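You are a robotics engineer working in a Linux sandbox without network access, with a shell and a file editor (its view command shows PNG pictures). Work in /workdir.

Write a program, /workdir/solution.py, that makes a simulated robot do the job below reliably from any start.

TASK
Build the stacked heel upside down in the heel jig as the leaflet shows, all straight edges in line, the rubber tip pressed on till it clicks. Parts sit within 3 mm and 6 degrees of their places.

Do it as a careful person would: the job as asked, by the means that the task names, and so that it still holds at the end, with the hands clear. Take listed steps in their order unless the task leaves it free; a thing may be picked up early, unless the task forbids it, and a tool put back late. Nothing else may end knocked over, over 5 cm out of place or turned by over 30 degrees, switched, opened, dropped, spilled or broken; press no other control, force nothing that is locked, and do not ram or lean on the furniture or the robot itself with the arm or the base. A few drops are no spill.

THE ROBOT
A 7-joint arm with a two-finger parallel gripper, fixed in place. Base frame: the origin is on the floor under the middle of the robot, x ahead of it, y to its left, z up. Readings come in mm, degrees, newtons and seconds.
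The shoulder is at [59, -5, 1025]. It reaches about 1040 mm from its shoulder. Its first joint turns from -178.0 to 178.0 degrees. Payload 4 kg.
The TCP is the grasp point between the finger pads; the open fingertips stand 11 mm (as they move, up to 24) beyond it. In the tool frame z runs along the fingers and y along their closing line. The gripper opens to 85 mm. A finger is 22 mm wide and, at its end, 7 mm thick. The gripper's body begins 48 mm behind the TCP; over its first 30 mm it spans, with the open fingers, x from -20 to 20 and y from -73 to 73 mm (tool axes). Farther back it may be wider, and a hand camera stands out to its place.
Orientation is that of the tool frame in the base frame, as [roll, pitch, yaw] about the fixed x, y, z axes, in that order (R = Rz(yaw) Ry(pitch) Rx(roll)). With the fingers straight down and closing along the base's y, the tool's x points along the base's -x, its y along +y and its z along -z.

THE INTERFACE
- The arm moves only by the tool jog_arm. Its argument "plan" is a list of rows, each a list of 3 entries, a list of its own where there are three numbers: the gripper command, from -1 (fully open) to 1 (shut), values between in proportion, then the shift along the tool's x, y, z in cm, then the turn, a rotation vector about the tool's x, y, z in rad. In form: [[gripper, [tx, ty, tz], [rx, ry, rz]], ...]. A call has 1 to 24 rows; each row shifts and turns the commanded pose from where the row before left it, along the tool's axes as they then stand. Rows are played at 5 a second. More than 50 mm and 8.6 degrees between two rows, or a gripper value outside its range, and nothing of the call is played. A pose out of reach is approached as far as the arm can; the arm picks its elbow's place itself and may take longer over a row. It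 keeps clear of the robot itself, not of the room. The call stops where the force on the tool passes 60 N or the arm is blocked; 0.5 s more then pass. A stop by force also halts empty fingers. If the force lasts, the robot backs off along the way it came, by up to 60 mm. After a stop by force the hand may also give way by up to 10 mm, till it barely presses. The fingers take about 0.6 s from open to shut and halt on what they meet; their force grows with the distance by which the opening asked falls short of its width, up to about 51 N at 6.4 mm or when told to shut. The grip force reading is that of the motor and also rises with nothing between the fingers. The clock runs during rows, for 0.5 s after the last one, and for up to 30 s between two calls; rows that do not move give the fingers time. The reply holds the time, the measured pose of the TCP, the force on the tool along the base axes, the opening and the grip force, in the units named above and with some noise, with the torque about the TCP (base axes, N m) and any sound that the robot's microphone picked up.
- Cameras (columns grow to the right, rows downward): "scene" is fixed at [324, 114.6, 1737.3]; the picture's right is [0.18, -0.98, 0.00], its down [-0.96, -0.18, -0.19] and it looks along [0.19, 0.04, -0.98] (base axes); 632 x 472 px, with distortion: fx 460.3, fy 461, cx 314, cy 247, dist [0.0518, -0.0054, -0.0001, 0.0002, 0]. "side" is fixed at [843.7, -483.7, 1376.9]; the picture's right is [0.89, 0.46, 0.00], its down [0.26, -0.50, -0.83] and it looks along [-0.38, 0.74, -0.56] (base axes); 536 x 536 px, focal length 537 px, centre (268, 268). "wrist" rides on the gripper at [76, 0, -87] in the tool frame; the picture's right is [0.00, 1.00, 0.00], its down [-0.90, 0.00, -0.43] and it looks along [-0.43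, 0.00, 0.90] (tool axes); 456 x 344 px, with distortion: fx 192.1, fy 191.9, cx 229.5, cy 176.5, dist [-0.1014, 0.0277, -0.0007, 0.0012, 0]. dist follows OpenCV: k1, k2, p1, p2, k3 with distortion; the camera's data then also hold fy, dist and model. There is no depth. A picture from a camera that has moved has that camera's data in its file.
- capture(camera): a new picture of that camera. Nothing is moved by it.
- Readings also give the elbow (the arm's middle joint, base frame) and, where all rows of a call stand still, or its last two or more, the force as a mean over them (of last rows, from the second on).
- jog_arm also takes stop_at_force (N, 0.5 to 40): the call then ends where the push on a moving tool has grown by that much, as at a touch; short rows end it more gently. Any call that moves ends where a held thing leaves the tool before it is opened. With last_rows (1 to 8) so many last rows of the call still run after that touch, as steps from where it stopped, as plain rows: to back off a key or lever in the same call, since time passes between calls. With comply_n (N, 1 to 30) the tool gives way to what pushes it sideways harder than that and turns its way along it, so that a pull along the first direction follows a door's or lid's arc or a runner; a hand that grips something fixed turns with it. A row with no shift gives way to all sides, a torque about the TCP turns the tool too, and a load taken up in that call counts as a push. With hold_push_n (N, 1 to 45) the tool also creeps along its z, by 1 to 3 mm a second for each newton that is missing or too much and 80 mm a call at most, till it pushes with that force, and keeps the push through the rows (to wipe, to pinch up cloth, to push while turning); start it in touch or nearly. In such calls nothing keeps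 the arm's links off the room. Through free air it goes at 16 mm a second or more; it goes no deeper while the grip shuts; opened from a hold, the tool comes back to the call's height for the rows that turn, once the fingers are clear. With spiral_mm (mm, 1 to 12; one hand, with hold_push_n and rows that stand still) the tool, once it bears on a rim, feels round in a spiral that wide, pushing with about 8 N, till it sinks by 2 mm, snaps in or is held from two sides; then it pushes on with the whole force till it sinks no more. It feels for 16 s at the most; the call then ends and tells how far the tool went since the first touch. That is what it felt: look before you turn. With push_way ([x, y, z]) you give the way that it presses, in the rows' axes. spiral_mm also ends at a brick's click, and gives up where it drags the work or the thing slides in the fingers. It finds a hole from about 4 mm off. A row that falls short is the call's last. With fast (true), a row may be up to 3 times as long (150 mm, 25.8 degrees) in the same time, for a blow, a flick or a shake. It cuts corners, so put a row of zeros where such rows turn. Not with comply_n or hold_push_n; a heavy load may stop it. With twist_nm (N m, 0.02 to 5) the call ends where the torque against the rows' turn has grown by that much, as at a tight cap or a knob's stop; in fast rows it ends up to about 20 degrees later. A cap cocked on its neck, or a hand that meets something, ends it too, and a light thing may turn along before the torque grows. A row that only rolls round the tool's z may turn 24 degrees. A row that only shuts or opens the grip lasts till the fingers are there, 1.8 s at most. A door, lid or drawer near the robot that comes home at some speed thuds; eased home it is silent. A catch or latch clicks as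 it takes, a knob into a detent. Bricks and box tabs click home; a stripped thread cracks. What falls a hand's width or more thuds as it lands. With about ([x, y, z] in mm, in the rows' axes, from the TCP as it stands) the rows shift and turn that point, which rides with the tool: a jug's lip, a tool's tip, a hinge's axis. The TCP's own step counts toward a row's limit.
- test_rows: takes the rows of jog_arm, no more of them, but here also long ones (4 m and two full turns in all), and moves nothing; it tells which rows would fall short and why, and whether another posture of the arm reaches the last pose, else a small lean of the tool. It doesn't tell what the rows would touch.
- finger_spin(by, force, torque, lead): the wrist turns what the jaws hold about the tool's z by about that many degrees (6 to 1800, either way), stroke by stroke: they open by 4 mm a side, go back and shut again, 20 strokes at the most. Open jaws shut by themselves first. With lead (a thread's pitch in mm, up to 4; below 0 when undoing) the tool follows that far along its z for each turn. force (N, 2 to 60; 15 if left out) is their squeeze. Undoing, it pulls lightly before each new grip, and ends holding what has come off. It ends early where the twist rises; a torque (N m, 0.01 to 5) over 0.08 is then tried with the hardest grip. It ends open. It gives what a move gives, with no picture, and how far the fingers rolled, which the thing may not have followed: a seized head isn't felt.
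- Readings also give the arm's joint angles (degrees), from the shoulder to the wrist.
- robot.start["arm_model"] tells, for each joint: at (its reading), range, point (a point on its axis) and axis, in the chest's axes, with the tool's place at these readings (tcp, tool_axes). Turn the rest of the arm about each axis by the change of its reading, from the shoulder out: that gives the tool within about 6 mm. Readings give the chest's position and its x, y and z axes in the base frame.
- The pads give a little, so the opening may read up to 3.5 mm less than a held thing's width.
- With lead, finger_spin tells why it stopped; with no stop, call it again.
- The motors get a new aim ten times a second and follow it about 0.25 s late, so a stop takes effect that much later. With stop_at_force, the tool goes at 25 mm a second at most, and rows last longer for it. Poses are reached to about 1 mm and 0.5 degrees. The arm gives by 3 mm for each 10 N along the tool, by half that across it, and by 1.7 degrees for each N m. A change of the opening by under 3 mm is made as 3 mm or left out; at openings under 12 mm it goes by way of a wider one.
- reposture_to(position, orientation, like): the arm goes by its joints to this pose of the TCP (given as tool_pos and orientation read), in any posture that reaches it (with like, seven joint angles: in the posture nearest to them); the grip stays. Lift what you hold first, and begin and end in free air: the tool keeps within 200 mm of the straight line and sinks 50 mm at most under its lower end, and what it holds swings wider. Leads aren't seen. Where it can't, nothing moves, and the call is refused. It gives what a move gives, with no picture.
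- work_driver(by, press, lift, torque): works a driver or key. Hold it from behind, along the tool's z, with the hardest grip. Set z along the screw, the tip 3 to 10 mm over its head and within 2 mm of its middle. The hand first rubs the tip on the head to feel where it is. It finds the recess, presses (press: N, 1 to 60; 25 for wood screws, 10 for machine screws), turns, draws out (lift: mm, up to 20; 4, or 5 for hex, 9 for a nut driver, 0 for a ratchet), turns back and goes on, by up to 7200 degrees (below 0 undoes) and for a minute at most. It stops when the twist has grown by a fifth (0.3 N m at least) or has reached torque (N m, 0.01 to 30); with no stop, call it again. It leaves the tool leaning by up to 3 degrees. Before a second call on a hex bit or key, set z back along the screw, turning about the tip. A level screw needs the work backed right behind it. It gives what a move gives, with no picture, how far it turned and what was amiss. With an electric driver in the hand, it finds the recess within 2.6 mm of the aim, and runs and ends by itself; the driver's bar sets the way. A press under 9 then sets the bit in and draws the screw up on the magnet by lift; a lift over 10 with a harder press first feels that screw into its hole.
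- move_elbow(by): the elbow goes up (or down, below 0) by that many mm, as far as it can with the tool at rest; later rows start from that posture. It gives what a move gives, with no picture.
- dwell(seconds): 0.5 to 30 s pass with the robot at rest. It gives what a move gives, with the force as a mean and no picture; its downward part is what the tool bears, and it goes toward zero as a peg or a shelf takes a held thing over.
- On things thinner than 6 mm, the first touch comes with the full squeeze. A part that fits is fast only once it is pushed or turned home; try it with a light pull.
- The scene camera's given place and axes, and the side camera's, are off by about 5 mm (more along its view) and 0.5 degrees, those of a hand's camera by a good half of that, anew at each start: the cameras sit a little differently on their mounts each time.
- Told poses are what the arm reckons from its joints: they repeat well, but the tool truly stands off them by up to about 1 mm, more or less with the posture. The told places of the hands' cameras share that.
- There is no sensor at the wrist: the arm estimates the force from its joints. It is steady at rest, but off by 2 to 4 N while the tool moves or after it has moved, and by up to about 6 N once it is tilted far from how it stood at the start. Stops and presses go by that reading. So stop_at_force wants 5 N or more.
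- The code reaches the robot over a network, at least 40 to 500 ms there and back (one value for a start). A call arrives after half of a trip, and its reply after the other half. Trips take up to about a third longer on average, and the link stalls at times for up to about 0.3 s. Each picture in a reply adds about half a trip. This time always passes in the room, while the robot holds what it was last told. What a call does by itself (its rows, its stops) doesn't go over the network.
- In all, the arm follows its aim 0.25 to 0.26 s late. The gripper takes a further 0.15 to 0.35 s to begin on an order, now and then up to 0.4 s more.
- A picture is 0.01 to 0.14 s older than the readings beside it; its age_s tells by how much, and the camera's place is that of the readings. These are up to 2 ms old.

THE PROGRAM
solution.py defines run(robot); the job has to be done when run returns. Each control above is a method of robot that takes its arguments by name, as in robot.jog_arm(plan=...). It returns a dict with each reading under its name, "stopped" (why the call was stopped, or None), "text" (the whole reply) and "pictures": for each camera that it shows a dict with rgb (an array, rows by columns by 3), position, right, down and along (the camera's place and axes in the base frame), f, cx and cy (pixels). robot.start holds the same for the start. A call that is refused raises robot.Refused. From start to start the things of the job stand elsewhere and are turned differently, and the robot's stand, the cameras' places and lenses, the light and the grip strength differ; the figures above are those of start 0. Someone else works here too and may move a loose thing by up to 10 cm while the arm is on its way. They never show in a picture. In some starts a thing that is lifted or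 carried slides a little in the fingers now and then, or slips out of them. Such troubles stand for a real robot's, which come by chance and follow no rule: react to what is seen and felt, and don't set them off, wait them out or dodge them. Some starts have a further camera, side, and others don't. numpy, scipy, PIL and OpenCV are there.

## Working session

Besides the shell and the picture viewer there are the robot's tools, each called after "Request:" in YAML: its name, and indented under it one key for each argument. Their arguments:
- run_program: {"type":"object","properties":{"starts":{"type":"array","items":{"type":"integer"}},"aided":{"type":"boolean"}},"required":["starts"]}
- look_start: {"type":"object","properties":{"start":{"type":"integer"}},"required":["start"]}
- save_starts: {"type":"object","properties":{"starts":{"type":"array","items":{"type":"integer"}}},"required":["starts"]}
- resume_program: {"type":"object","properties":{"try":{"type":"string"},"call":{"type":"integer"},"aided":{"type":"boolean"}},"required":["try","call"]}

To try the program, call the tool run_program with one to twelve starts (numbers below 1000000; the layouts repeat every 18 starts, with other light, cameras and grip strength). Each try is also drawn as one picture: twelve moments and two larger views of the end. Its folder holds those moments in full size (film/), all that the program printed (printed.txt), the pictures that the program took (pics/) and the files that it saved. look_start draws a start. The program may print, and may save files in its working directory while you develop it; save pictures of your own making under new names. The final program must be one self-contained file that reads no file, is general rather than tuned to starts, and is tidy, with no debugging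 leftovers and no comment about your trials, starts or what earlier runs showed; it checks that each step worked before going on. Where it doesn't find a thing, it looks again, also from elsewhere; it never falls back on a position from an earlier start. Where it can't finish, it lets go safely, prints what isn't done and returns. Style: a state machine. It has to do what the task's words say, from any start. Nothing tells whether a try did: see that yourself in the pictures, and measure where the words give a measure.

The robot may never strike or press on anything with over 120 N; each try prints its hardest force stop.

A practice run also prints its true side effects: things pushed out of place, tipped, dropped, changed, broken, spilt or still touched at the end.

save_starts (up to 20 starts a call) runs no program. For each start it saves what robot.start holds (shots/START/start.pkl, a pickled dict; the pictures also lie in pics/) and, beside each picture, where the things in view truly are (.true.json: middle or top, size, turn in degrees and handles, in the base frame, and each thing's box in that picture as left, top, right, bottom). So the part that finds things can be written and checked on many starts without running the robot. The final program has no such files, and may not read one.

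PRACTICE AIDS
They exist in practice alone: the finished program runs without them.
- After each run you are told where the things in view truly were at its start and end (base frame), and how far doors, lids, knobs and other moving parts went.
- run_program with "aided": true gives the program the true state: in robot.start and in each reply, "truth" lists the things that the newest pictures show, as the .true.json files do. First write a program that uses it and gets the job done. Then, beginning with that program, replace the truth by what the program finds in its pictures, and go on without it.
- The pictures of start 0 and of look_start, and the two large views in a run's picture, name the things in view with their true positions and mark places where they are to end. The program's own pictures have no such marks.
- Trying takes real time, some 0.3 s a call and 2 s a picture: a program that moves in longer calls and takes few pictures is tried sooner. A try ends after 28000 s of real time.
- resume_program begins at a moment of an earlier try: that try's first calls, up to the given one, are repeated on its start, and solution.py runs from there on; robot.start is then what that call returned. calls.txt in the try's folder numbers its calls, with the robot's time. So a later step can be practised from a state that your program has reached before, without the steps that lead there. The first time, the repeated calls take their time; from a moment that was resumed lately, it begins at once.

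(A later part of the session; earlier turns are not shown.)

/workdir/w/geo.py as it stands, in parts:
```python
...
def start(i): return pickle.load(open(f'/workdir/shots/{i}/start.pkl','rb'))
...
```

```bash
cd /workdir; cat w/exlib.py; cat w/ba.py; cat solution.py
```

```text
import numpy as np, pickle
from scipy.spatial.transform import Rotation as Rot
def down(yaw): return Rot.from_euler('xyz',[180,0,yaw],degrees=True).as_matrix()
def ext(w): return np.sqrt(57.5**2-(w/2-5.5)**2)-33
def gcmd(w): return 1-2*w/85
class A:
    def __init__(s,robot,yaw,g=-1):
        s.rb=robot; s.r=robot.start; s.yaw=yaw; s.g=g; s.log=[]; s.sync()
    def sync(s):
        s.p=np.array(s.r['tool_pos']); s.R=Rot.from_euler('xyz',s.r['orientation'],degrees=True).as_matrix()
    def show(s,tag):
        r=s.r; print(tag,r['tool_pos'],r['orientation'],'F',r['contact_force'],'M',r['moment'],'o',r['opening'],r['grasp_force'],'t',r['time'],str(r['stopped'])[:30],{k[:20]:str(v)[:150] for k,v in r.items() if k not in('tool_pos','orientation','contact_force','moment','opening','grasp_force','time','stopped','text','truth','pictures','joint angles','elbow','mean force',"joints allow a turn about the tool's z of",'chest position','chest axes')})
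    def move(s,p,yaw=None,step=40,**k):
        yaw=s.yaw if yaw is None else yaw; p=np.array(p,float)
        n=int(max(1,np.ceil(np.linalg.norm(p-s.p)/step),np.ceil(abs(yaw-s.yaw)/8))); rows=[];Rc=s.R
        for i in range(n):
            Rn=down(s.yaw+(yaw-s.yaw)*(i+1)/n)
            rows.append([s.g,list(Rc.T@(p-s.p)/n/10),list(Rot.from_matrix(Rc.T@Rn).as_rotvec())]); Rc=Rn
        s.p=p; s.R=Rc; s.yaw=yaw
        for i in range(0,n,24):
            s.r=s.rb.jog_arm(plan=rows[i:i+24],**k)
            if s.r['stopped']: s.sync(); break
        s.show(f'move {p.round(1)}')
    def grip(s,g):
        s.g=g; s.r=s.rb.jog_arm(plan=[[g,[0,0,0],[0,0,0]]]); s.show('grip')
    def dwell(s): s.r=s.rb.dwell(seconds=.5); s.show('dwell')
    def cap(s,tag,c='wrist'):
        s.r=s.rb.dwell(seconds=.5); r=s.rb.capture(camera=c); r['state']=s.r; r['tag']=tag; s.log.append(r); pickle.dump(s.log,open('log.pkl','wb'))
        print('cap',tag,[(t['size'][0],t['centre'],t['yaw'],t['tilt']) for t in r.get('truth',[]) if 'heel' in t['name'] and np.hypot(*(np.array(t['centre'][:2])-s.p[:2]))<40])
import sys; sys.path.insert(0,'w')
from geo import *
from scipy.optimize import least_squares
from scipy.spatial.transform import Rotation as Rot
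from scipy.ndimage import map_coordinates
L=pickle.load(open('runs/003_start0/log.pkl','rb'))
W=[r['pictures']['wrist'] for r in L if 'wrist' in r['pictures']]
W=W[:17]+W[-2:]
def cam(p,c):
    R=np.array([p['right'],p['down'],p['along']]); q=dict(p)
    q['position']=p['position']+R.T@c[:3]; R=Rot.from_rotvec(c[3:6]/100).as_matrix()@R
    q['right'],q['down'],q['along']=R; return q
def D(w,l,a,k,e=0):
    t=np.linspace(.08,.92,12); th=np.linspace(.05,np.pi-.05,30)
    P=np.r_[np.c_[(2*t-1)*a*w/2,0*t],np.c_[w/2*(a+(1-a)*t),k*l*t],np.c_[w/2*np.cos(th),k*l+(1-k)*l*np.sin(th)],np.c_[-w/2*(a+(1-a)*t),k*l*t]]
    N=np.r_[np.c_[0*t,0*t-1],np.c_[0*t+1,0*t],np.c_[np.cos(th),np.sin(th)],np.c_[0*t-1,0*t]]
    return P+e*N,N
def circ(x,y,r):
    th=np.linspace(0,2*np.pi,12,endpoint=False); N=np.c_[np.cos(th),np.sin(th)]; return np.array([x,y])+r*N,N
P0=dict(a=.94,k=.45,hy=24,hx=11,hr=4,bias=0,jw=60,jl=62,ja=.94,jk=.45,jz=756,jx=596,jy=203,jyaw=-45,bw=55,b0=-25,b1=74,sz=752,tz=740,c0=0,c1=0,c2=0,c3=0,c4=0,c5=0)
parts={56:(770,224,130),54:(448,183,66),52:(539,138,128),50:(581,49,113),48:(665,123,-148),58:(362,278,-5),46:(741,82,45)}
for w,(x,y,t) in parts.items(): P0.update({f'x{w}':x,f'y{w}':y,f't{w}':t})
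P0['jx'],P0['jy']=np.array([609,226])+Rot.from_euler('z',-45,degrees=True).apply([9,-24.5,0])[:2]
def model(q):
    out=[]
    def add(P,N,x,y,t,z,mode,name):
        R=Rot.from_euler('z',t,degrees=True); out.append((R.apply(np.c_[P,0*P[:,0]])+[x,y,z],R.apply(np.c_[N,0*N[:,0]]),mode,name))
    for w in parts:
        P,N=D(w,w+2,q['a'],q['k'],q['bias']); o=np.array([0,(w+2)/2]); z=q['sz'] if w==58 else 750 if w==46 else 748
        add(P-o,N,q[f'x{w}'],q[f'y{w}'],q[f't{w}'],z,'out',w)
        if w not in(58,46):
            for s in(-1,1):
                P,N=circ(s*q['hx'],q['hy'],q['hr']); add(P-o,N,q[f'x{w}'],q[f'y{w}'],q[f't{w}'],z,'hole',w)
    P,N=D(q['jw'],q['jl'],q['ja'],q['jk']); add(P,N,q['jx'],q['jy'],q['jyaw'],q['jz'],'hole','pocket')
    t=np.linspace(-1,1,10); P=np.r_[np.c_[45*t,0*t+q['b0']],np.c_[45*t,0*t+q['b1']],np.c_[0*t+q['bw'],25+40*t],np.c_[0*t-q['bw'],25+40*t]]
    N=np.repeat([[0,-1],[0,1],[1,0],[-1,0]],10,0); add(P,N,q['jx'],q['jy'],q['jyaw'],q['jz'],'out','plate')
    return out
keys=[k for k in P0 if k!='tz']
def flat(q):
    M=model(q); return np.vstack([m[0] for m in M]),np.vstack([m[1] for m in M]),np.concatenate([[m[2]=='hole']*len(m[0]) for m in M]),np.concatenate([[str(m[3])+m[2]]*len(m[0]) for m in M])
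def cv(q): return np.array([q[f'c{i}'] for i in range(6)])
q=dict(P0)
for it,rng in enumerate([5,4,3,2,2,2]):
    X,N,H,names=flat(q); obs=[]
    for p in W:
        c=cam(p,cv(q)); uv=proj(c,X); T=np.cross([0,0,1],N); tv=proj(c,X+.1*T)-uv; n=np.c_[tv[:,1],-tv[:,0]]; n/=np.linalg.norm(n,axis=1)[:,None]
        v=c['position']-X; vn=v/np.linalg.norm(v,axis=1)[:,None]
        ok=(vn@c['along']<-.6)&(uv[:,0]>8)&(uv[:,0]<448)&(uv[:,1]>8)&(uv[:,1]<205)&(np.linalg.norm(v,axis=1)<260)&(H|((v*N).sum(1)<0))
        s=np.arange(-rng-1,rng+1.01,.25); S=uv[:,None]+s[None,:,None]*n[:,None]
        im=cv2.GaussianBlur(p['rgb'].astype(np.float32),(0,0),.6)
        pr=np.stack([map_coordinates(im[...,k],[S[...,1],S[...,0]],order=3,mode='nearest') for k in range(3)],-1)
        g=np.linalg.norm(pr[:,8:]-pr[:,:-8],axis=2); s=s[4:-4]; i=np.clip(g.argmax(1),1,len(s)-2); r=np.arange(len(i))
        a,b,d=g[r,i-1],g[r,i],g[r,i+1]; off=s[i]+.25*np.clip(.5*(a-d)/(a-2*b+d-1e-9),-1,1)
        ok&=b>25
        obs.append((p,np.where(ok)[0],(uv+off[:,None]*n)[ok],n[ok]))
    def res(x,split=False):
        q=dict(zip(keys,x)); X=flat(q)[0]
        r=[((proj(cam(p,cv(q)),X[i])-u)*n).sum(1) for p,i,u,n in obs]
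        return r if split else np.concatenate(r+[(x-np.array([P0[k] for k in keys]))*.02])
    s=least_squares(res,[q[k] for k in keys],loss='cauchy',f_scale=.4); q=dict(zip(keys,s.x))
    print(it,len(s.fun),np.median(abs(s.fun)))
print({k:round(float(v),3) for k,v in q.items()})
for (p,i,u,n),r in zip(obs,res(s.x,True)):
    if len(r): print(len(r),np.round(np.median(abs(r)),2),np.round(np.linalg.lstsq(n[abs(r)<1],r[abs(r)<1],rcond=None)[0],2))
pickle.dump(q,open('w/q0.pkl','wb'))
import numpy as np, pickle
from scipy.spatial.transform import Rotation as Rot
def down(yaw): return Rot.from_euler('xyz',[180,0,yaw],degrees=True).as_matrix()
def ext(w): return np.sqrt(57.5**2-(w/2-5.5)**2)-33
def gcmd(w): return 1-2*w/85
class A:
    def __init__(s,robot,yaw,g=-1):
        s.rb=robot; s.r=robot.start; s.yaw=yaw; s.g=g; s.log=[]; s.sync()
    def sync(s):
        s.p=np.array(s.r['tool_pos']); s.R=Rot.from_euler('xyz',s.r['orientation'],degrees=True).as_matrix()
    def show(s,tag):
        r=s.r; print(tag,r['tool_pos'],r['orientation'],'F',r['contact_force'],'M',r['moment'],'o',r['opening'],r['grasp_force'],'t',r['time'],str(r['stopped'])[:30],{k[:20]:str(v)[:150] for k,v in r.items() if k not in('tool_pos','orientation','contact_force','moment','opening','grasp_force','time','stopped','text','truth','pictures','joint angles','elbow','mean force',"joints allow a turn about the tool's z of",'chest position','chest axes')})
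    def move(s,p,yaw=None,step=40,**k):
        yaw=s.yaw if yaw is None else yaw; p=np.array(p,float)
        n=int(max(1,np.ceil(np.linalg.norm(p-s.p)/step),np.ceil(abs(yaw-s.yaw)/8))); rows=[];Rc=s.R
        for i in range(n):
            Rn=down(s.yaw+(yaw-s.yaw)*(i+1)/n)
            rows.append([s.g,list(Rc.T@(p-s.p)/n/10),list(Rot.from_matrix(Rc.T@Rn).as_rotvec())]); Rc=Rn
        s.p=p; s.R=Rc; s.yaw=yaw
        for i in range(0,n,24):
            s.r=s.rb.jog_arm(plan=rows[i:i+24],**k)
            if s.r['stopped']: s.sync(); break
        s.show(f'move {p.round(1)}')
    def grip(s,g):
        s.g=g; s.r=s.rb.jog_arm(plan=[[g,[0,0,0],[0,0,0]]]); s.show('grip')
    def dwell(s): s.r=s.rb.dwell(seconds=.5); s.show('dwell')
    def cap(s,tag,c='wrist'):
        s.r=s.rb.dwell(seconds=.5); r=s.rb.capture(camera=c); r['state']=s.r; r['tag']=tag; s.log.append(r); pickle.dump(s.log,open('log.pkl','wb'))
        print('cap',tag,[(t['size'][0],t['centre'],t['yaw'],t['tilt']) for t in r.get('truth',[]) if 'heel' in t['name'] and np.hypot(*(np.array(t['centre'][:2])-s.p[:2]))<40])
def run(robot):
    a=A(robot,-180.)
    parts={58:(362.3,278.8,-5,90),54:(449.1,183.1,65.9,90),52:(539.7,138.4,127.6,0),50:(582.3,49.8,113.3,-90),48:(666.2,123,-147.7,90),56:(771.6,224.7,130.4,-90),46:(741.5,82.8,44.6,90)}
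    u=lambda t:np.array([np.cos(np.radians(t)),np.sin(np.radians(t))])
    J=np.array([598.0,201.7])+1.5*u(45)
    a.move([530,220,900],-100)
    top=752
    for w,(x,y,t,rel) in parts.items():
        if w==56:
            a.move([700,230,850],40); a.cap('b'); a.move([720,250,800],40);a.cap('b')
            x,y=[np.array(q['centre'][:2])+[1,.5] for q in a.log[-1]['truth'] if q['size'][0]==56][0]
            t=[q['yaw'] for q in a.log[-1]['truth'] if q['size'][0]==56][0]
            if np.hypot(x-59,y+5)>728: print('far',x,y); continue
        print('====',w); l=w+2; wid=w if rel%180 else l; off=(.47*l if rel%180 else .5*l)
        g=np.array([x,y])+(off-l/2)*u(t+90); yaw=t+rel
        a.g=gcmd(wid+10); a.move([*g,800 if w==56 else 830],yaw); a.cap(f'hover{w}'); z=739.5+ext(wid)+(7 if w==58 else 1.2)
        a.move([*g,z+10],step=20); a.move([*g,z],step=3,stop_at_force=8); a.cap(f'pre{w}'); a.grip(1); a.cap(f'held{w}')
        a.move([*(g-(20*u(20) if w==56 else 0)),800],step=20); a.cap(f'up{w}')
        if w!=56: a.move([*g,870],step=20)
        else: a.move([*(g-40*u(20)),860],step=20)
        py=(-45+rel+135)%360-135; T=J+off*u(45)
        a.move([*T,880],py); a.cap(f'high{w}')
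        zz=(757 if w==58 else 810)+z-740+5
        a.move([*T,zz],step=15); a.cap(f'low{w}')
        if w==54:
            for d in [(1,0),(-1,0),(0,1),(0,-1),(2,0),(-2,0),(0,2),(0,-2),(3,0),(-3,0),(0,3),(0,-3)]:
                Q=T+d[0]*u(-45)+d[1]*u(45); print('offset',d,'zz',zz); a.move([*Q,zz]); a.move([*Q,zz-15],step=1.5,stop_at_force=8); a.move([*Q,zz])
            a.move([*T,zz]); a.cap('lowagain')
        a.move([*T,top+z-740-5],step=2.5,stop_at_force=8); a.cap(f'down{w}')
        top=a.r['tool_pos'][2]-(z-740)+(14 if w==58 else 8); print('top',top)
        a.grip(gcmd(wid+10)); a.move([*T,860],step=20); a.cap(f'after{w}')
        a.move([*(T-76*u(py)),860]); a.cap(f'afternadir{w}')
    a.g=1; T=J+24*u(45); a.move([*T,860]); a.move([*T,top+24.3-5],step=2.5,stop_at_force=8); a.dwell()
    for i in range(8):
        a.move(a.p-[0,0,2]); 
    a.move([*T,880]); a.cap('end'); a.cap('endside','side')
```

View /workdir/start0/pics/000_scene.png

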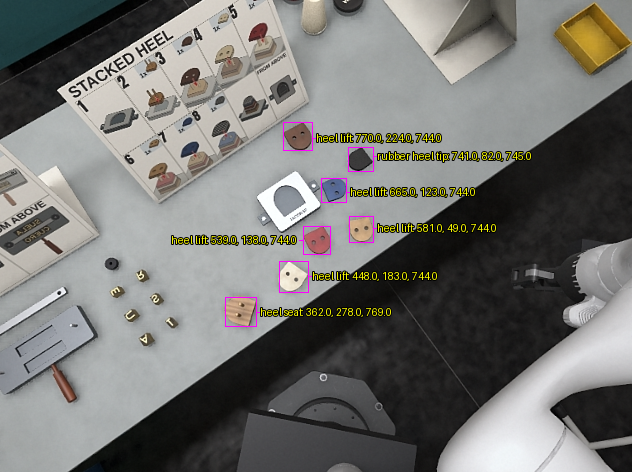

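View /workdir/start0/pics/000_side.png

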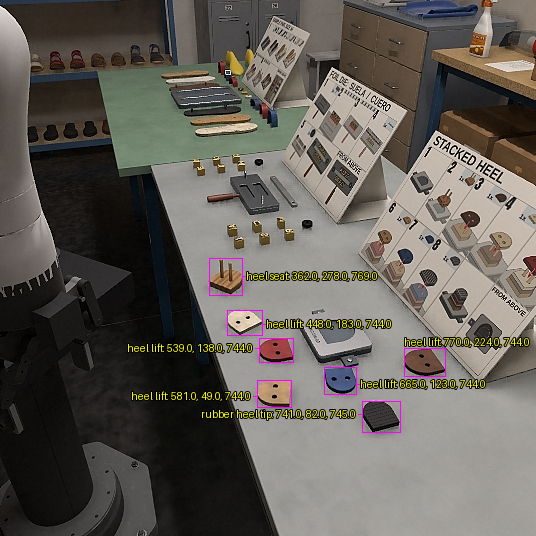

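View /workdir/w/m0.png

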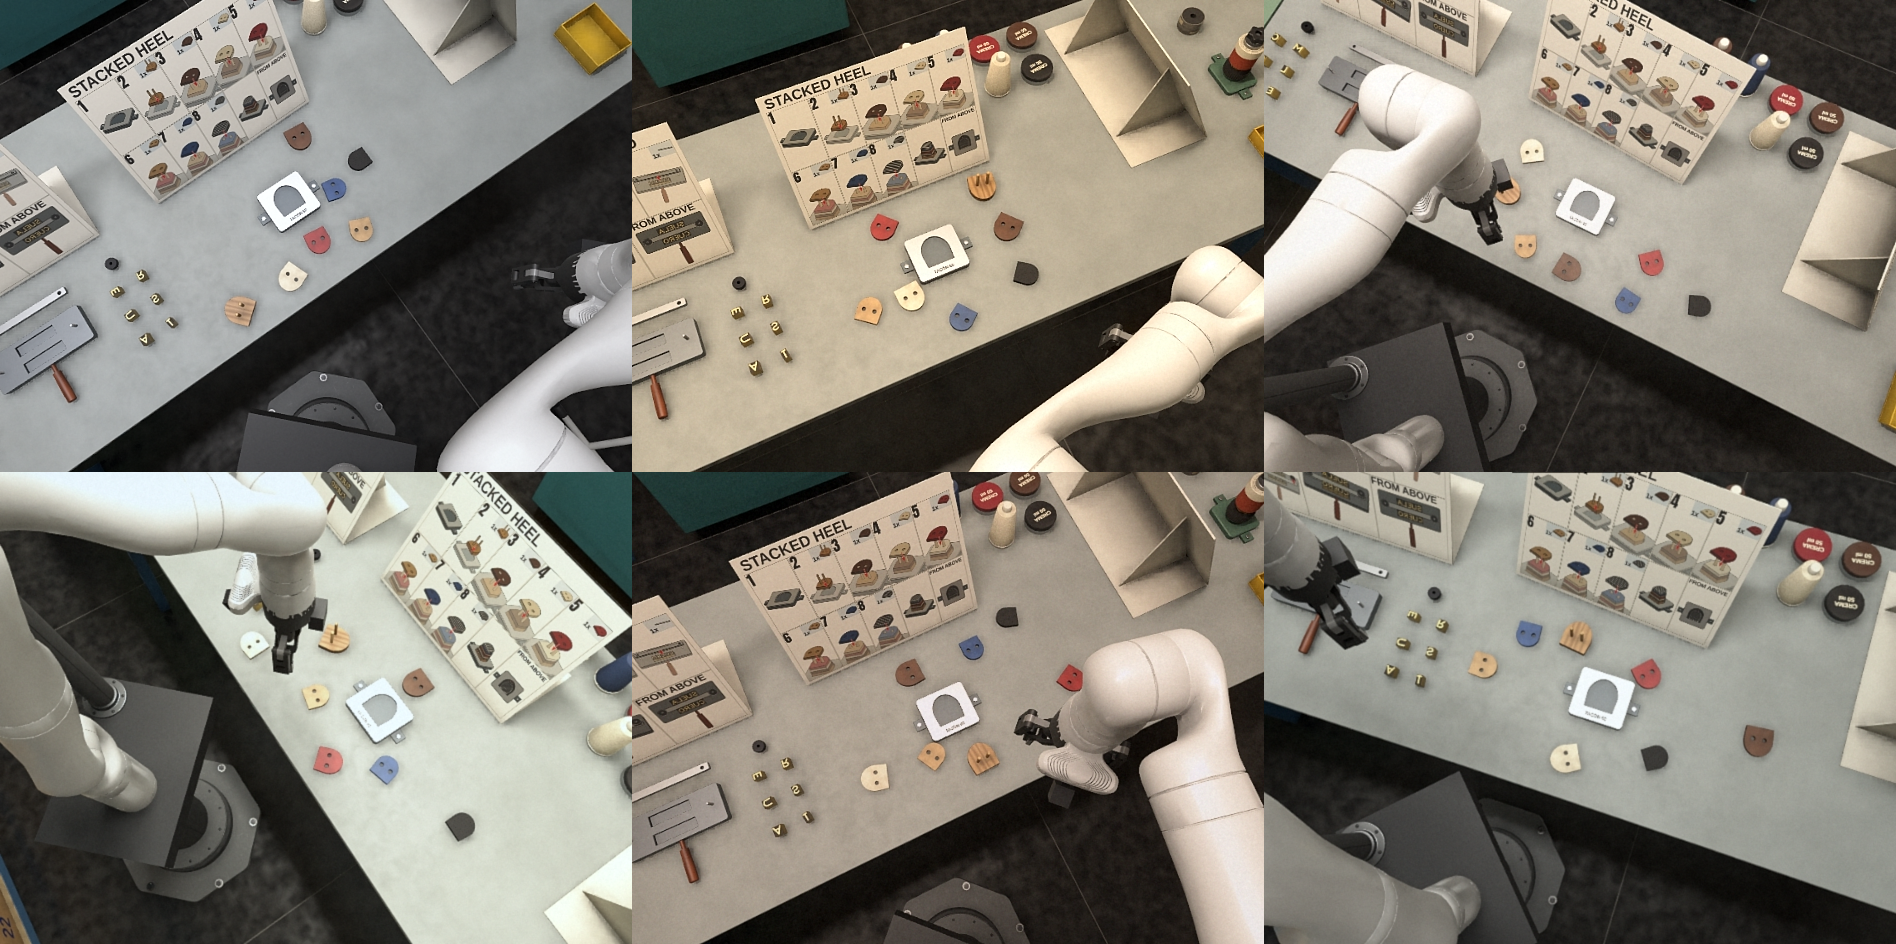

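View /workdir/w/a.png

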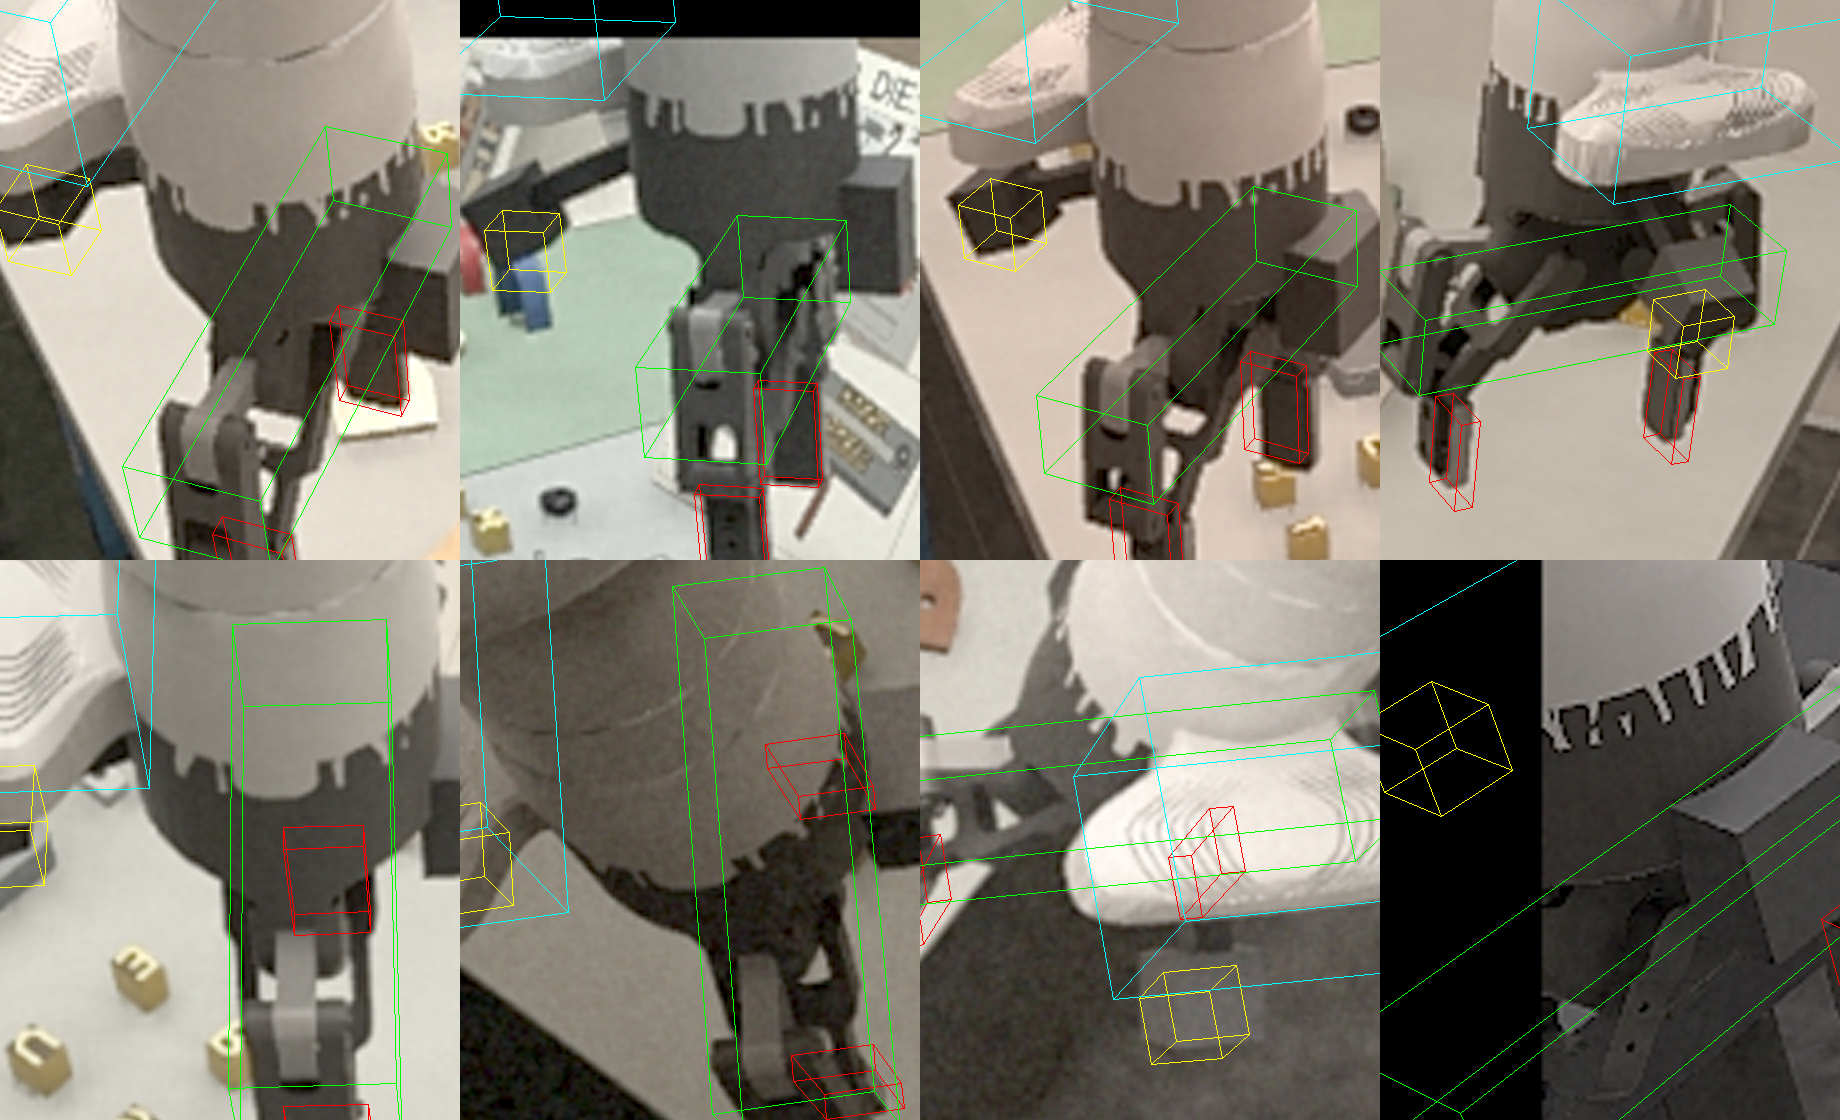

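```bash
cd /workdir; cat > w/m.py <<'E'
import pickle,cv2,numpy as np,sys
L=pickle.load(open('runs/006_start0/log.pkl','rb'))
print([r['tag'] for r in L])
tags=sys.argv[1:]
ims=[]
for r in L:
    if r['tag'] in tags and 'wrist' in r['pictures']:
        im=r['pictures']['wrist']['rgb'][...,::-1].copy(); cv2.putText(im,r['tag'],(5,20),0,.6,(0,255,255),2); ims.append(im)
while len(ims)%4: ims.append(ims[0]*0)
cv2.imwrite('w/a.png',np.vstack([np.hstack(ims[i:i+4]) for i in range(0,len(ims),4)]))
E
python w/m.py hover58 pre58 high58 low58 after58 afternadir58 hover54 pre54 high54 low54 down54 afternadir54; cat runs/006_start0/printed.txt | head -30 | cut -c1-220
```

```text
['hover58', 'pre58', 'held58', 'up58', 'high58', 'low58', 'down58', 'after58', 'afternadir58', 'hover54', 'pre54', 'held54', 'up54', 'high54', 'low54', 'lowagain', 'down54', 'after54', 'afternadir54', 'hover52', 'pre52', 'held52', 'up52', 'high52', 'low52', 'down52', 'after52', 'afternadir52', 'hover50', 'pre50', 'held50', 'up50', 'high50', 'low50', 'down50', 'after50', 'afternadir50', 'hover48', 'pre48', 'held48', 'up48', 'high48', 'low48', 'down48', 'after48', 'afternadir48', 'b', 'b', 'hover46', 'pre46', 'held46', 'up46', 'high46', 'low46', 'down46', 'after46', 'afternadir46', 'end', 'endside']
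move [530. 220. 900.] [529.3, 220.3, 900.0] [-179.9, 0.0, -99.7] F [-0.8, 0.8, 0.3] M [-0.17, 0.12, 0.1] o 85.3 0.0 t 3.2 None {}
==== 58
move [362.1 277.  830. ] [361.2, 276.7, 829.9] [179.8, 0.0, 85.3] F [0.1, 0.0, 0.3] M [-0.11, 0.24, 0.19] o 68.4 0.0 t 8.5 None {}
cap hover58 [(58.0, [362.0, 278.0, 769.0], -5.0, 0)]
move [362.1 277.  776. ] [360.5, 276.4, 775.5] [180.0, 0.0, 85.0] F [-0.6, 0.0, 1.6] M [0.01, 0.07, 0.26] o 67.9 0.1 t 10.9 None {}
move [362.1 277.  766. ] [361.0, 276.3, 766.2] [179.9, 0.0, 85.1] F [0.4, -0.5, 1.4] M [0.12, 0.2, 0.09] o 67.9 0.1 t 12.2 None {}
cap pre58 [(58.0, [362.0, 278.0, 769.0], -5.0, 0)]
grip [361.3, 276.5, 766.6] [179.9, -0.1, 85.0] F [0.5, -0.4, 3.3] M [0.13, 0.22, 0.04] o 58.0 50.5 t 15.1 None {}
cap held58 [(58.0, [362.0, 278.0, 769.0], -5.0, 0)]
move [362.1 277.  800. ] [361.6, 276.0, 800.3] [179.9, -0.1, 85.0] F [0.4, 0.6, -0.7] M [-0.26, 0.12, 0.18] o 58.0 50.7 t 17.2 None {}
cap up58 [(58.0, [362.0, 278.0, 803.0], -5.0, 0)]
move [362.1 277.  870. ] [360.9, 276.8, 871.0] [179.8, -0.1, 85.1] F [-0.4, 0.0, 0.5] M [-0.14, 0.07, 0.22] o 58.0 50.6 t 19.8 None {}
move [619.  222.7 880. ] [618.0, 222.9, 879.3] [-179.8, -0.1, 45.3] F [-0.3, 0.6, -0.2] M [-0.09, 0.21, 0.21] o 58.0 51.0 t 21.7 None {}
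cap high58 [(58.0, [619.0, 224.0, 883.0], -45.0, 0)]
move [619.  222.7 788. ] [617.8, 222.5, 787.6] [180.0, -0.1, 45.4] F [0.3, 0.3, 0.7] M [-0.09, 0.18, 0.32] o 58.0 50.2 t 24.9 None {}
cap low58 [(58.0, [619.0, 224.0, 791.0], -45.0, 0)]
move [619.  222.7 773. ] [618.6, 222.8, 778.6] [180.0, -0.1, 45.4] F [0.5, -0.4, 1.1] M [-0.01, 0.19, 0.22] o 58.0 50.6 t 28.1 stopped in row 6: the force on {'stopped in row 6': "the force on the tool changed by as much
cap down58 [(58.0, [620.0, 225.0, 781.0], -45.0, 0)]
top 766.6214329463924
grip [618.7, 222.9, 778.6] [-180.0, -0.1, 44.9] F [0.5, -0.2, 0.9] M [-0.08, 0.16, 0.24] o 68.4 0.0 t 30.4 None {}
move [619.  222.7 860. ] [618.8, 222.8, 860.4] [-180.0, -0.2, 44.9] F [1.4, 1.8, -2.1] M [-0.34, 0.44, 0.13] o 68.4 0.1 t 32.0 None {}
cap after58 [(58.0, [620.0, 225.0, 781.0], -46.0, 0)]
move [565.3 169.  860. ] [565.0, 169.5, 859.9] [-180.0, -0.1, 44.9] F [0.2, 1.3, 0.3] M [-0.22, 0.36, 0.2] o 68.4 0.0 t 34.9 None {}
cap afternadir58 []
==== 54
move [450.6 182.4 830. ] [450.2, 183.4, 830.2] [-180.0, 0.0, 156.0] F [0.8, 0.7, -0.3] M [-0.08, 0.22, 0.18] o 64.4 0.1 t 39.5 None {}
cap hover54 [(54.0, [448.0, 183.0, 744.0], 66.0, 0)]
move [450.6 182.4 771. ] [450.4, 182.3, 771.2] [180.0, 0.0, 155.7] F [-0.6, 0.5, 0.6] M [-0.15, -0.06, 0.17] o 64.4 0.1 t 42.5 None {}
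move [450.6 182.4 761. ] [450.7, 182.7, 761.8] [180.0, -0.1, 155.7] F [-0.8, 0.4, 0.6] M [-0.1, -0.04, 0.37] o 64.4 0.0 t 43.9 None {}
cap pre54 [(54.0, [448.0, 183.0, 744.0], 66.0, 0)]
```

View /workdir/w/a.png

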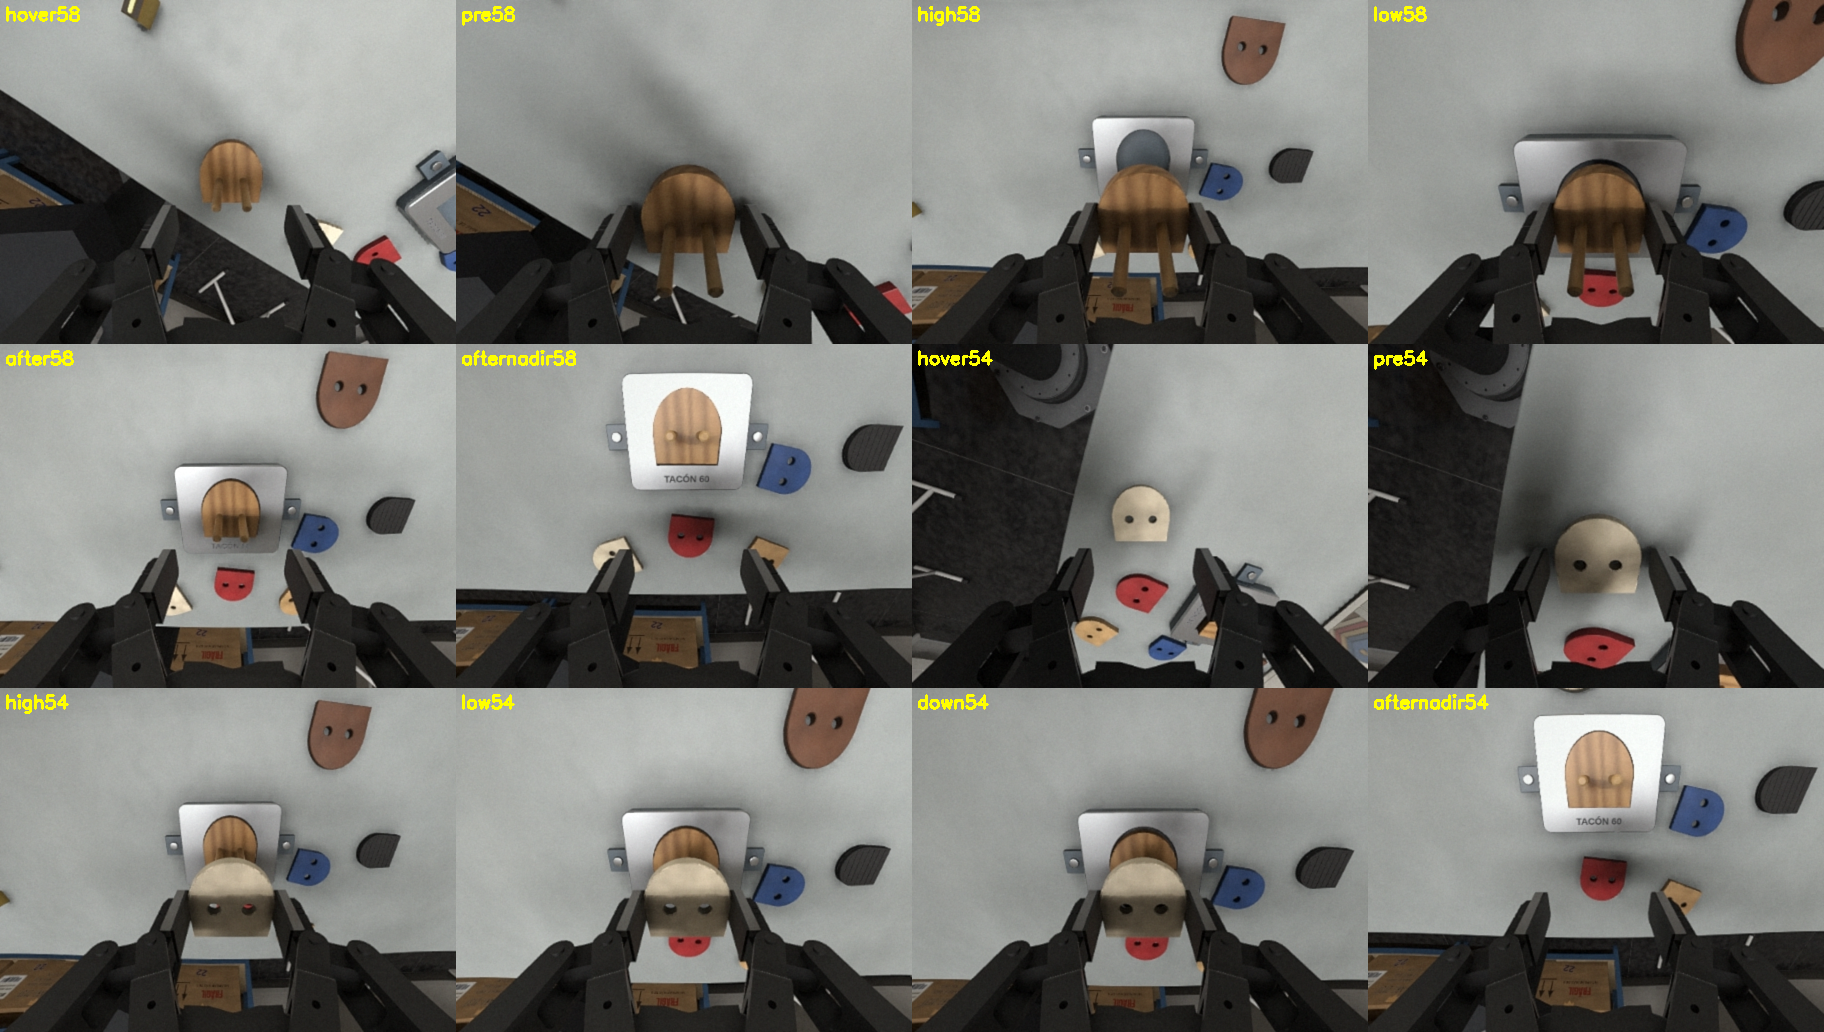

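```bash
cd /workdir; cat > w/m2.py <<'E'
import sys; sys.path.insert(0,'w')
import geo,numpy as np
s=geo.start(0); print(s['arm_model']); print(s.keys())
for i in list(range(20))+[25,43]:
    s=geo.start(i); print(i,s['tool_pos'],s['orientation'],s['joint angles'],s['chest position'],s['elbow'], np.round(s['pictures']['scene']['position']))
E
python w/m2.py; grep -i -n "sound\|thud\|click" runs/006_start0/printed.txt | head -5 | cut -c1-400;  grep -h -o "{'[^:]*'" runs/00*/printed.txt | sort | uniq -c
```

```text
{'at': [-12.35, 28.66, 29.11, 83.8, -14.27, 71.2, -137.01], 'range': [[-175.0, 175.0], [-126.0, 126.0], [-175.0, 175.0], [2.0, 145.0], [-175.0, 175.0], [-117.0, 117.0], [-175.0, 175.0]], 'point': [[60.0, 0.0, -128.4], [58.8, -5.2, 0.0], [156.1, -33.1, 184.6], [258.5, -49.8, 367.7], [406.5, -179.6, 299.2], [479.9, -248.0, 265.1], [480.1, -247.9, 97.6]], 'axis': [[0.0, 0.0, 1.0], [0.2138, 0.9769, 0.0], [-0.4685, 0.1026, -0.8775], [0.6038, 0.7623, -0.2333], [-0.6918, 0.6464, 0.3218], [0.6828, 0.7306, 0.0], [-0.0004, 0.0004, 1.0]], 'slides': [False, False, False, False, False, False, False], 'tcp': [480.1, -248.0, -44.4], 'tool_axes': [[-1.0, 0.0012, -0.0004], [0.0012, 1.0, -0.0004], [0.0004, -0.0004, -1.0]]}
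dict_keys(['stopped', 'text', 'time', 'tool_pos', 'orientation', 'contact_force', 'moment', 'opening', 'grasp_force', 'joint angles', 'elbow', 'chest position', 'chest axes', 'pictures', 'arm_model'])
0 [480.3, -247.9, 980.3] [180.0, 0.0, 179.9] [-12.3, 28.7, 29.1, 83.8, -14.3, 71.2, -137.0] [-0.0, 0.1, 1024.8] [258.0, -49.9, 1392.9] [ 324.  115. 1737.]
1 [447.2, -107.3, 1033.4] [-180.0, 0.0, -180.0] [14.0, 15.4, 38.8, 93.9, -9.9, 74.2, -153.6] [-0.1, 0.1, 1024.6] [173.0, 20.9, 1428.9] [ 125.   87. 1985.]
2 [360.5, 338.8, 1051.4] [179.8, 0.0, -179.8] [47.0, 20.0, -1.7, 80.9, 0.5, 79.0, 131.5] [-0.1, 0.0, 1024.9] [162.1, 101.9, 1420.0] [ 431.  110. 1756.]
3 [334.3, 253.5, 985.8] [-180.0, 0.0, -180.0] [34.9, 13.0, -9.4, 103.6, 2.4, 63.6, 134.9] [0.0, -0.1, 1024.9] [139.9, 49.0, 1434.9] [ 444. -114. 1714.]
4 [510.0, 53.7, 1045.1] [-179.9, 0.0, -179.9] [-30.5, 33.7, -65.4, 80.2, 30.4, 85.1, 146.6] [0.0, -0.1, 1024.9] [252.0, -123.9, 1378.2] [ 329.  170. 1724.]
5 [170.0, 427.2, 1080.3] [-180.0, 0.0, 180.0] [76.2, 17.8, 1.2, 78.7, -0.4, 83.5, 104.9] [-0.1, 0.1, 1024.9] [96.0, 124.0, 1424.8] [ 325.   35. 1758.]
6 [348.6, 299.7, 1080.4] [-180.0, 0.0, -180.0] [43.5, 14.5, -3.2, 83.2, 0.8, 82.3, 133.3] [-0.1, -0.2, 1024.7] [140.0, 69.1, 1432.0] [ 383. -136. 1670.]
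7 [455.8, -61.0, 1072.4] [180.0, 0.0, 179.9] [118.6, -43.7, 79.3, 89.0, 43.3, 98.1, 144.2] [0.1, -0.1, 1024.7] [206.0, -246.0, 1333.0] [ 189.  138. 1714.]
8 [457.3, 51.1, 1082.9] [180.0, 0.1, 180.0] [-41.4, 38.4, -91.5, 84.3, 38.6, 95.3, 133.8] [-0.1, 0.1, 1024.7] [244.0, -178.0, 1359.0] [  27.  207. 2038.]
9 [438.3, 20.1, 1088.0] [180.0, 0.0, 179.9] [-49.6, 35.6, -93.2, 87.0, 35.7, 94.3, 138.6] [0.1, 0.1, 1024.8] [206.0, -191.0, 1370.0] [ 266.   51. 1741.]
10 [431.7, 158.0, 1071.8] [180.0, 0.0, -180.0] [-19.0, 23.0, -61.7, 85.5, 20.3, 83.6, 136.9] [-0.1, -0.1, 1024.8] [208.2, -60.1, 1414.1] [ 230.  315. 1747.]
11 [236.2, 394.4, 1085.4] [-180.0, 0.0, -180.0] [68.4, 16.4, 3.7, 79.7, -1.0, 83.9, 115.3] [-0.1, -0.1, 1025.0] [109.1, 108.9, 1428.1] [ 152.  -60. 2092.]
12 [457.4, -46.5, 1054.8] [179.9, 0.1, -179.9] [120.6, -45.4, 79.3, 91.8, 44.7, 96.3, 140.7] [-0.1, -0.1, 1024.7] [219.2, -249.0, 1325.0] [ 190.  297. 1694.]
13 [387.3, 293.5, 1019.0] [-179.9, 0.0, 179.9] [35.9, 19.8, -8.3, 87.6, 3.0, 72.9, 135.3] [0.0, -0.3, 1024.8] [177.8, 77.9, 1420.9] [ 526.   15. 1721.]
14 [445.3, 311.3, 1051.1] [-180.0, 0.0, -180.0] [37.3, 26.0, -2.4, 71.8, 1.1, 82.2, 140.3] [0.1, -0.1, 1024.8] [209.9, 106.9, 1403.0] [ 427. -138. 1668.]
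15 [299.5, 349.3, 1016.9] [179.9, 0.0, 180.0] [55.4, 17.3, 0.1, 91.3, 0.0, 71.3, 124.7] [0.1, -0.0, 1024.7] [135.1, 100.1, 1427.0] [ 424. -158. 1743.]
16 [406.8, 348.5, 995.2] [-180.0, 0.0, -180.0] [43.3, 27.2, -2.7, 80.4, 1.3, 72.4, 133.9] [0.1, 0.1, 1024.7] [203.0, 127.9, 1399.0] [ 684.   48. 1761.]
17 [459.2, 101.9, 1076.2] [180.0, 0.0, -180.0] [-25.5, 23.4, -59.5, 83.3, 20.1, 84.6, 146.2] [0.1, -0.0, 1024.9] [203.0, -77.1, 1413.1] [ 206.  334. 1719.]
18 [421.1, 184.2, 1025.7] [180.0, 0.0, -180.0] [-1.4, 18.7, -38.3, 92.3, 12.0, 73.2, 141.2] [0.0, -0.0, 1024.7] [191.0, -10.0, 1425.0] [ 441.   17. 1707.]
19 [363.1, 302.5, 993.7] [179.8, -0.1, -180.0] [39.7, 19.3, -6.7, 93.1, 2.2, 67.6, 133.1] [-0.2, -0.0, 1024.7] [170.1, 84.0, 1422.0] [ 365.  -20. 1642.]
25 [216.6, 406.2, 1053.2] [179.9, 0.0, 180.0] [68.5, 17.6, -0.2, 84.1, 0.0, 78.3, 111.3] [0.0, -0.0, 1024.9] [112.0, 116.1, 1426.0] [ 300.  172. 1732.]
43 [455.4, 185.1, 1059.2] [179.9, 0.1, 180.0] [-5.6, 23.7, -46.4, 81.7, 17.1, 81.7, 139.2] [-0.1, 0.0, 1025.0] [222.9, -23.0, 1411.9] [ 701. -100. 1703.]
     16 {'mean force'
     18 {'name'
      1 {'out of reach, approached as far as the arm can'
      1 {'stopped in row 5'
      1 {'stopped in row 6'
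      2 {'stopped in row 7'
      4 {'stopped in row 8'
      2 {'stopped'
```

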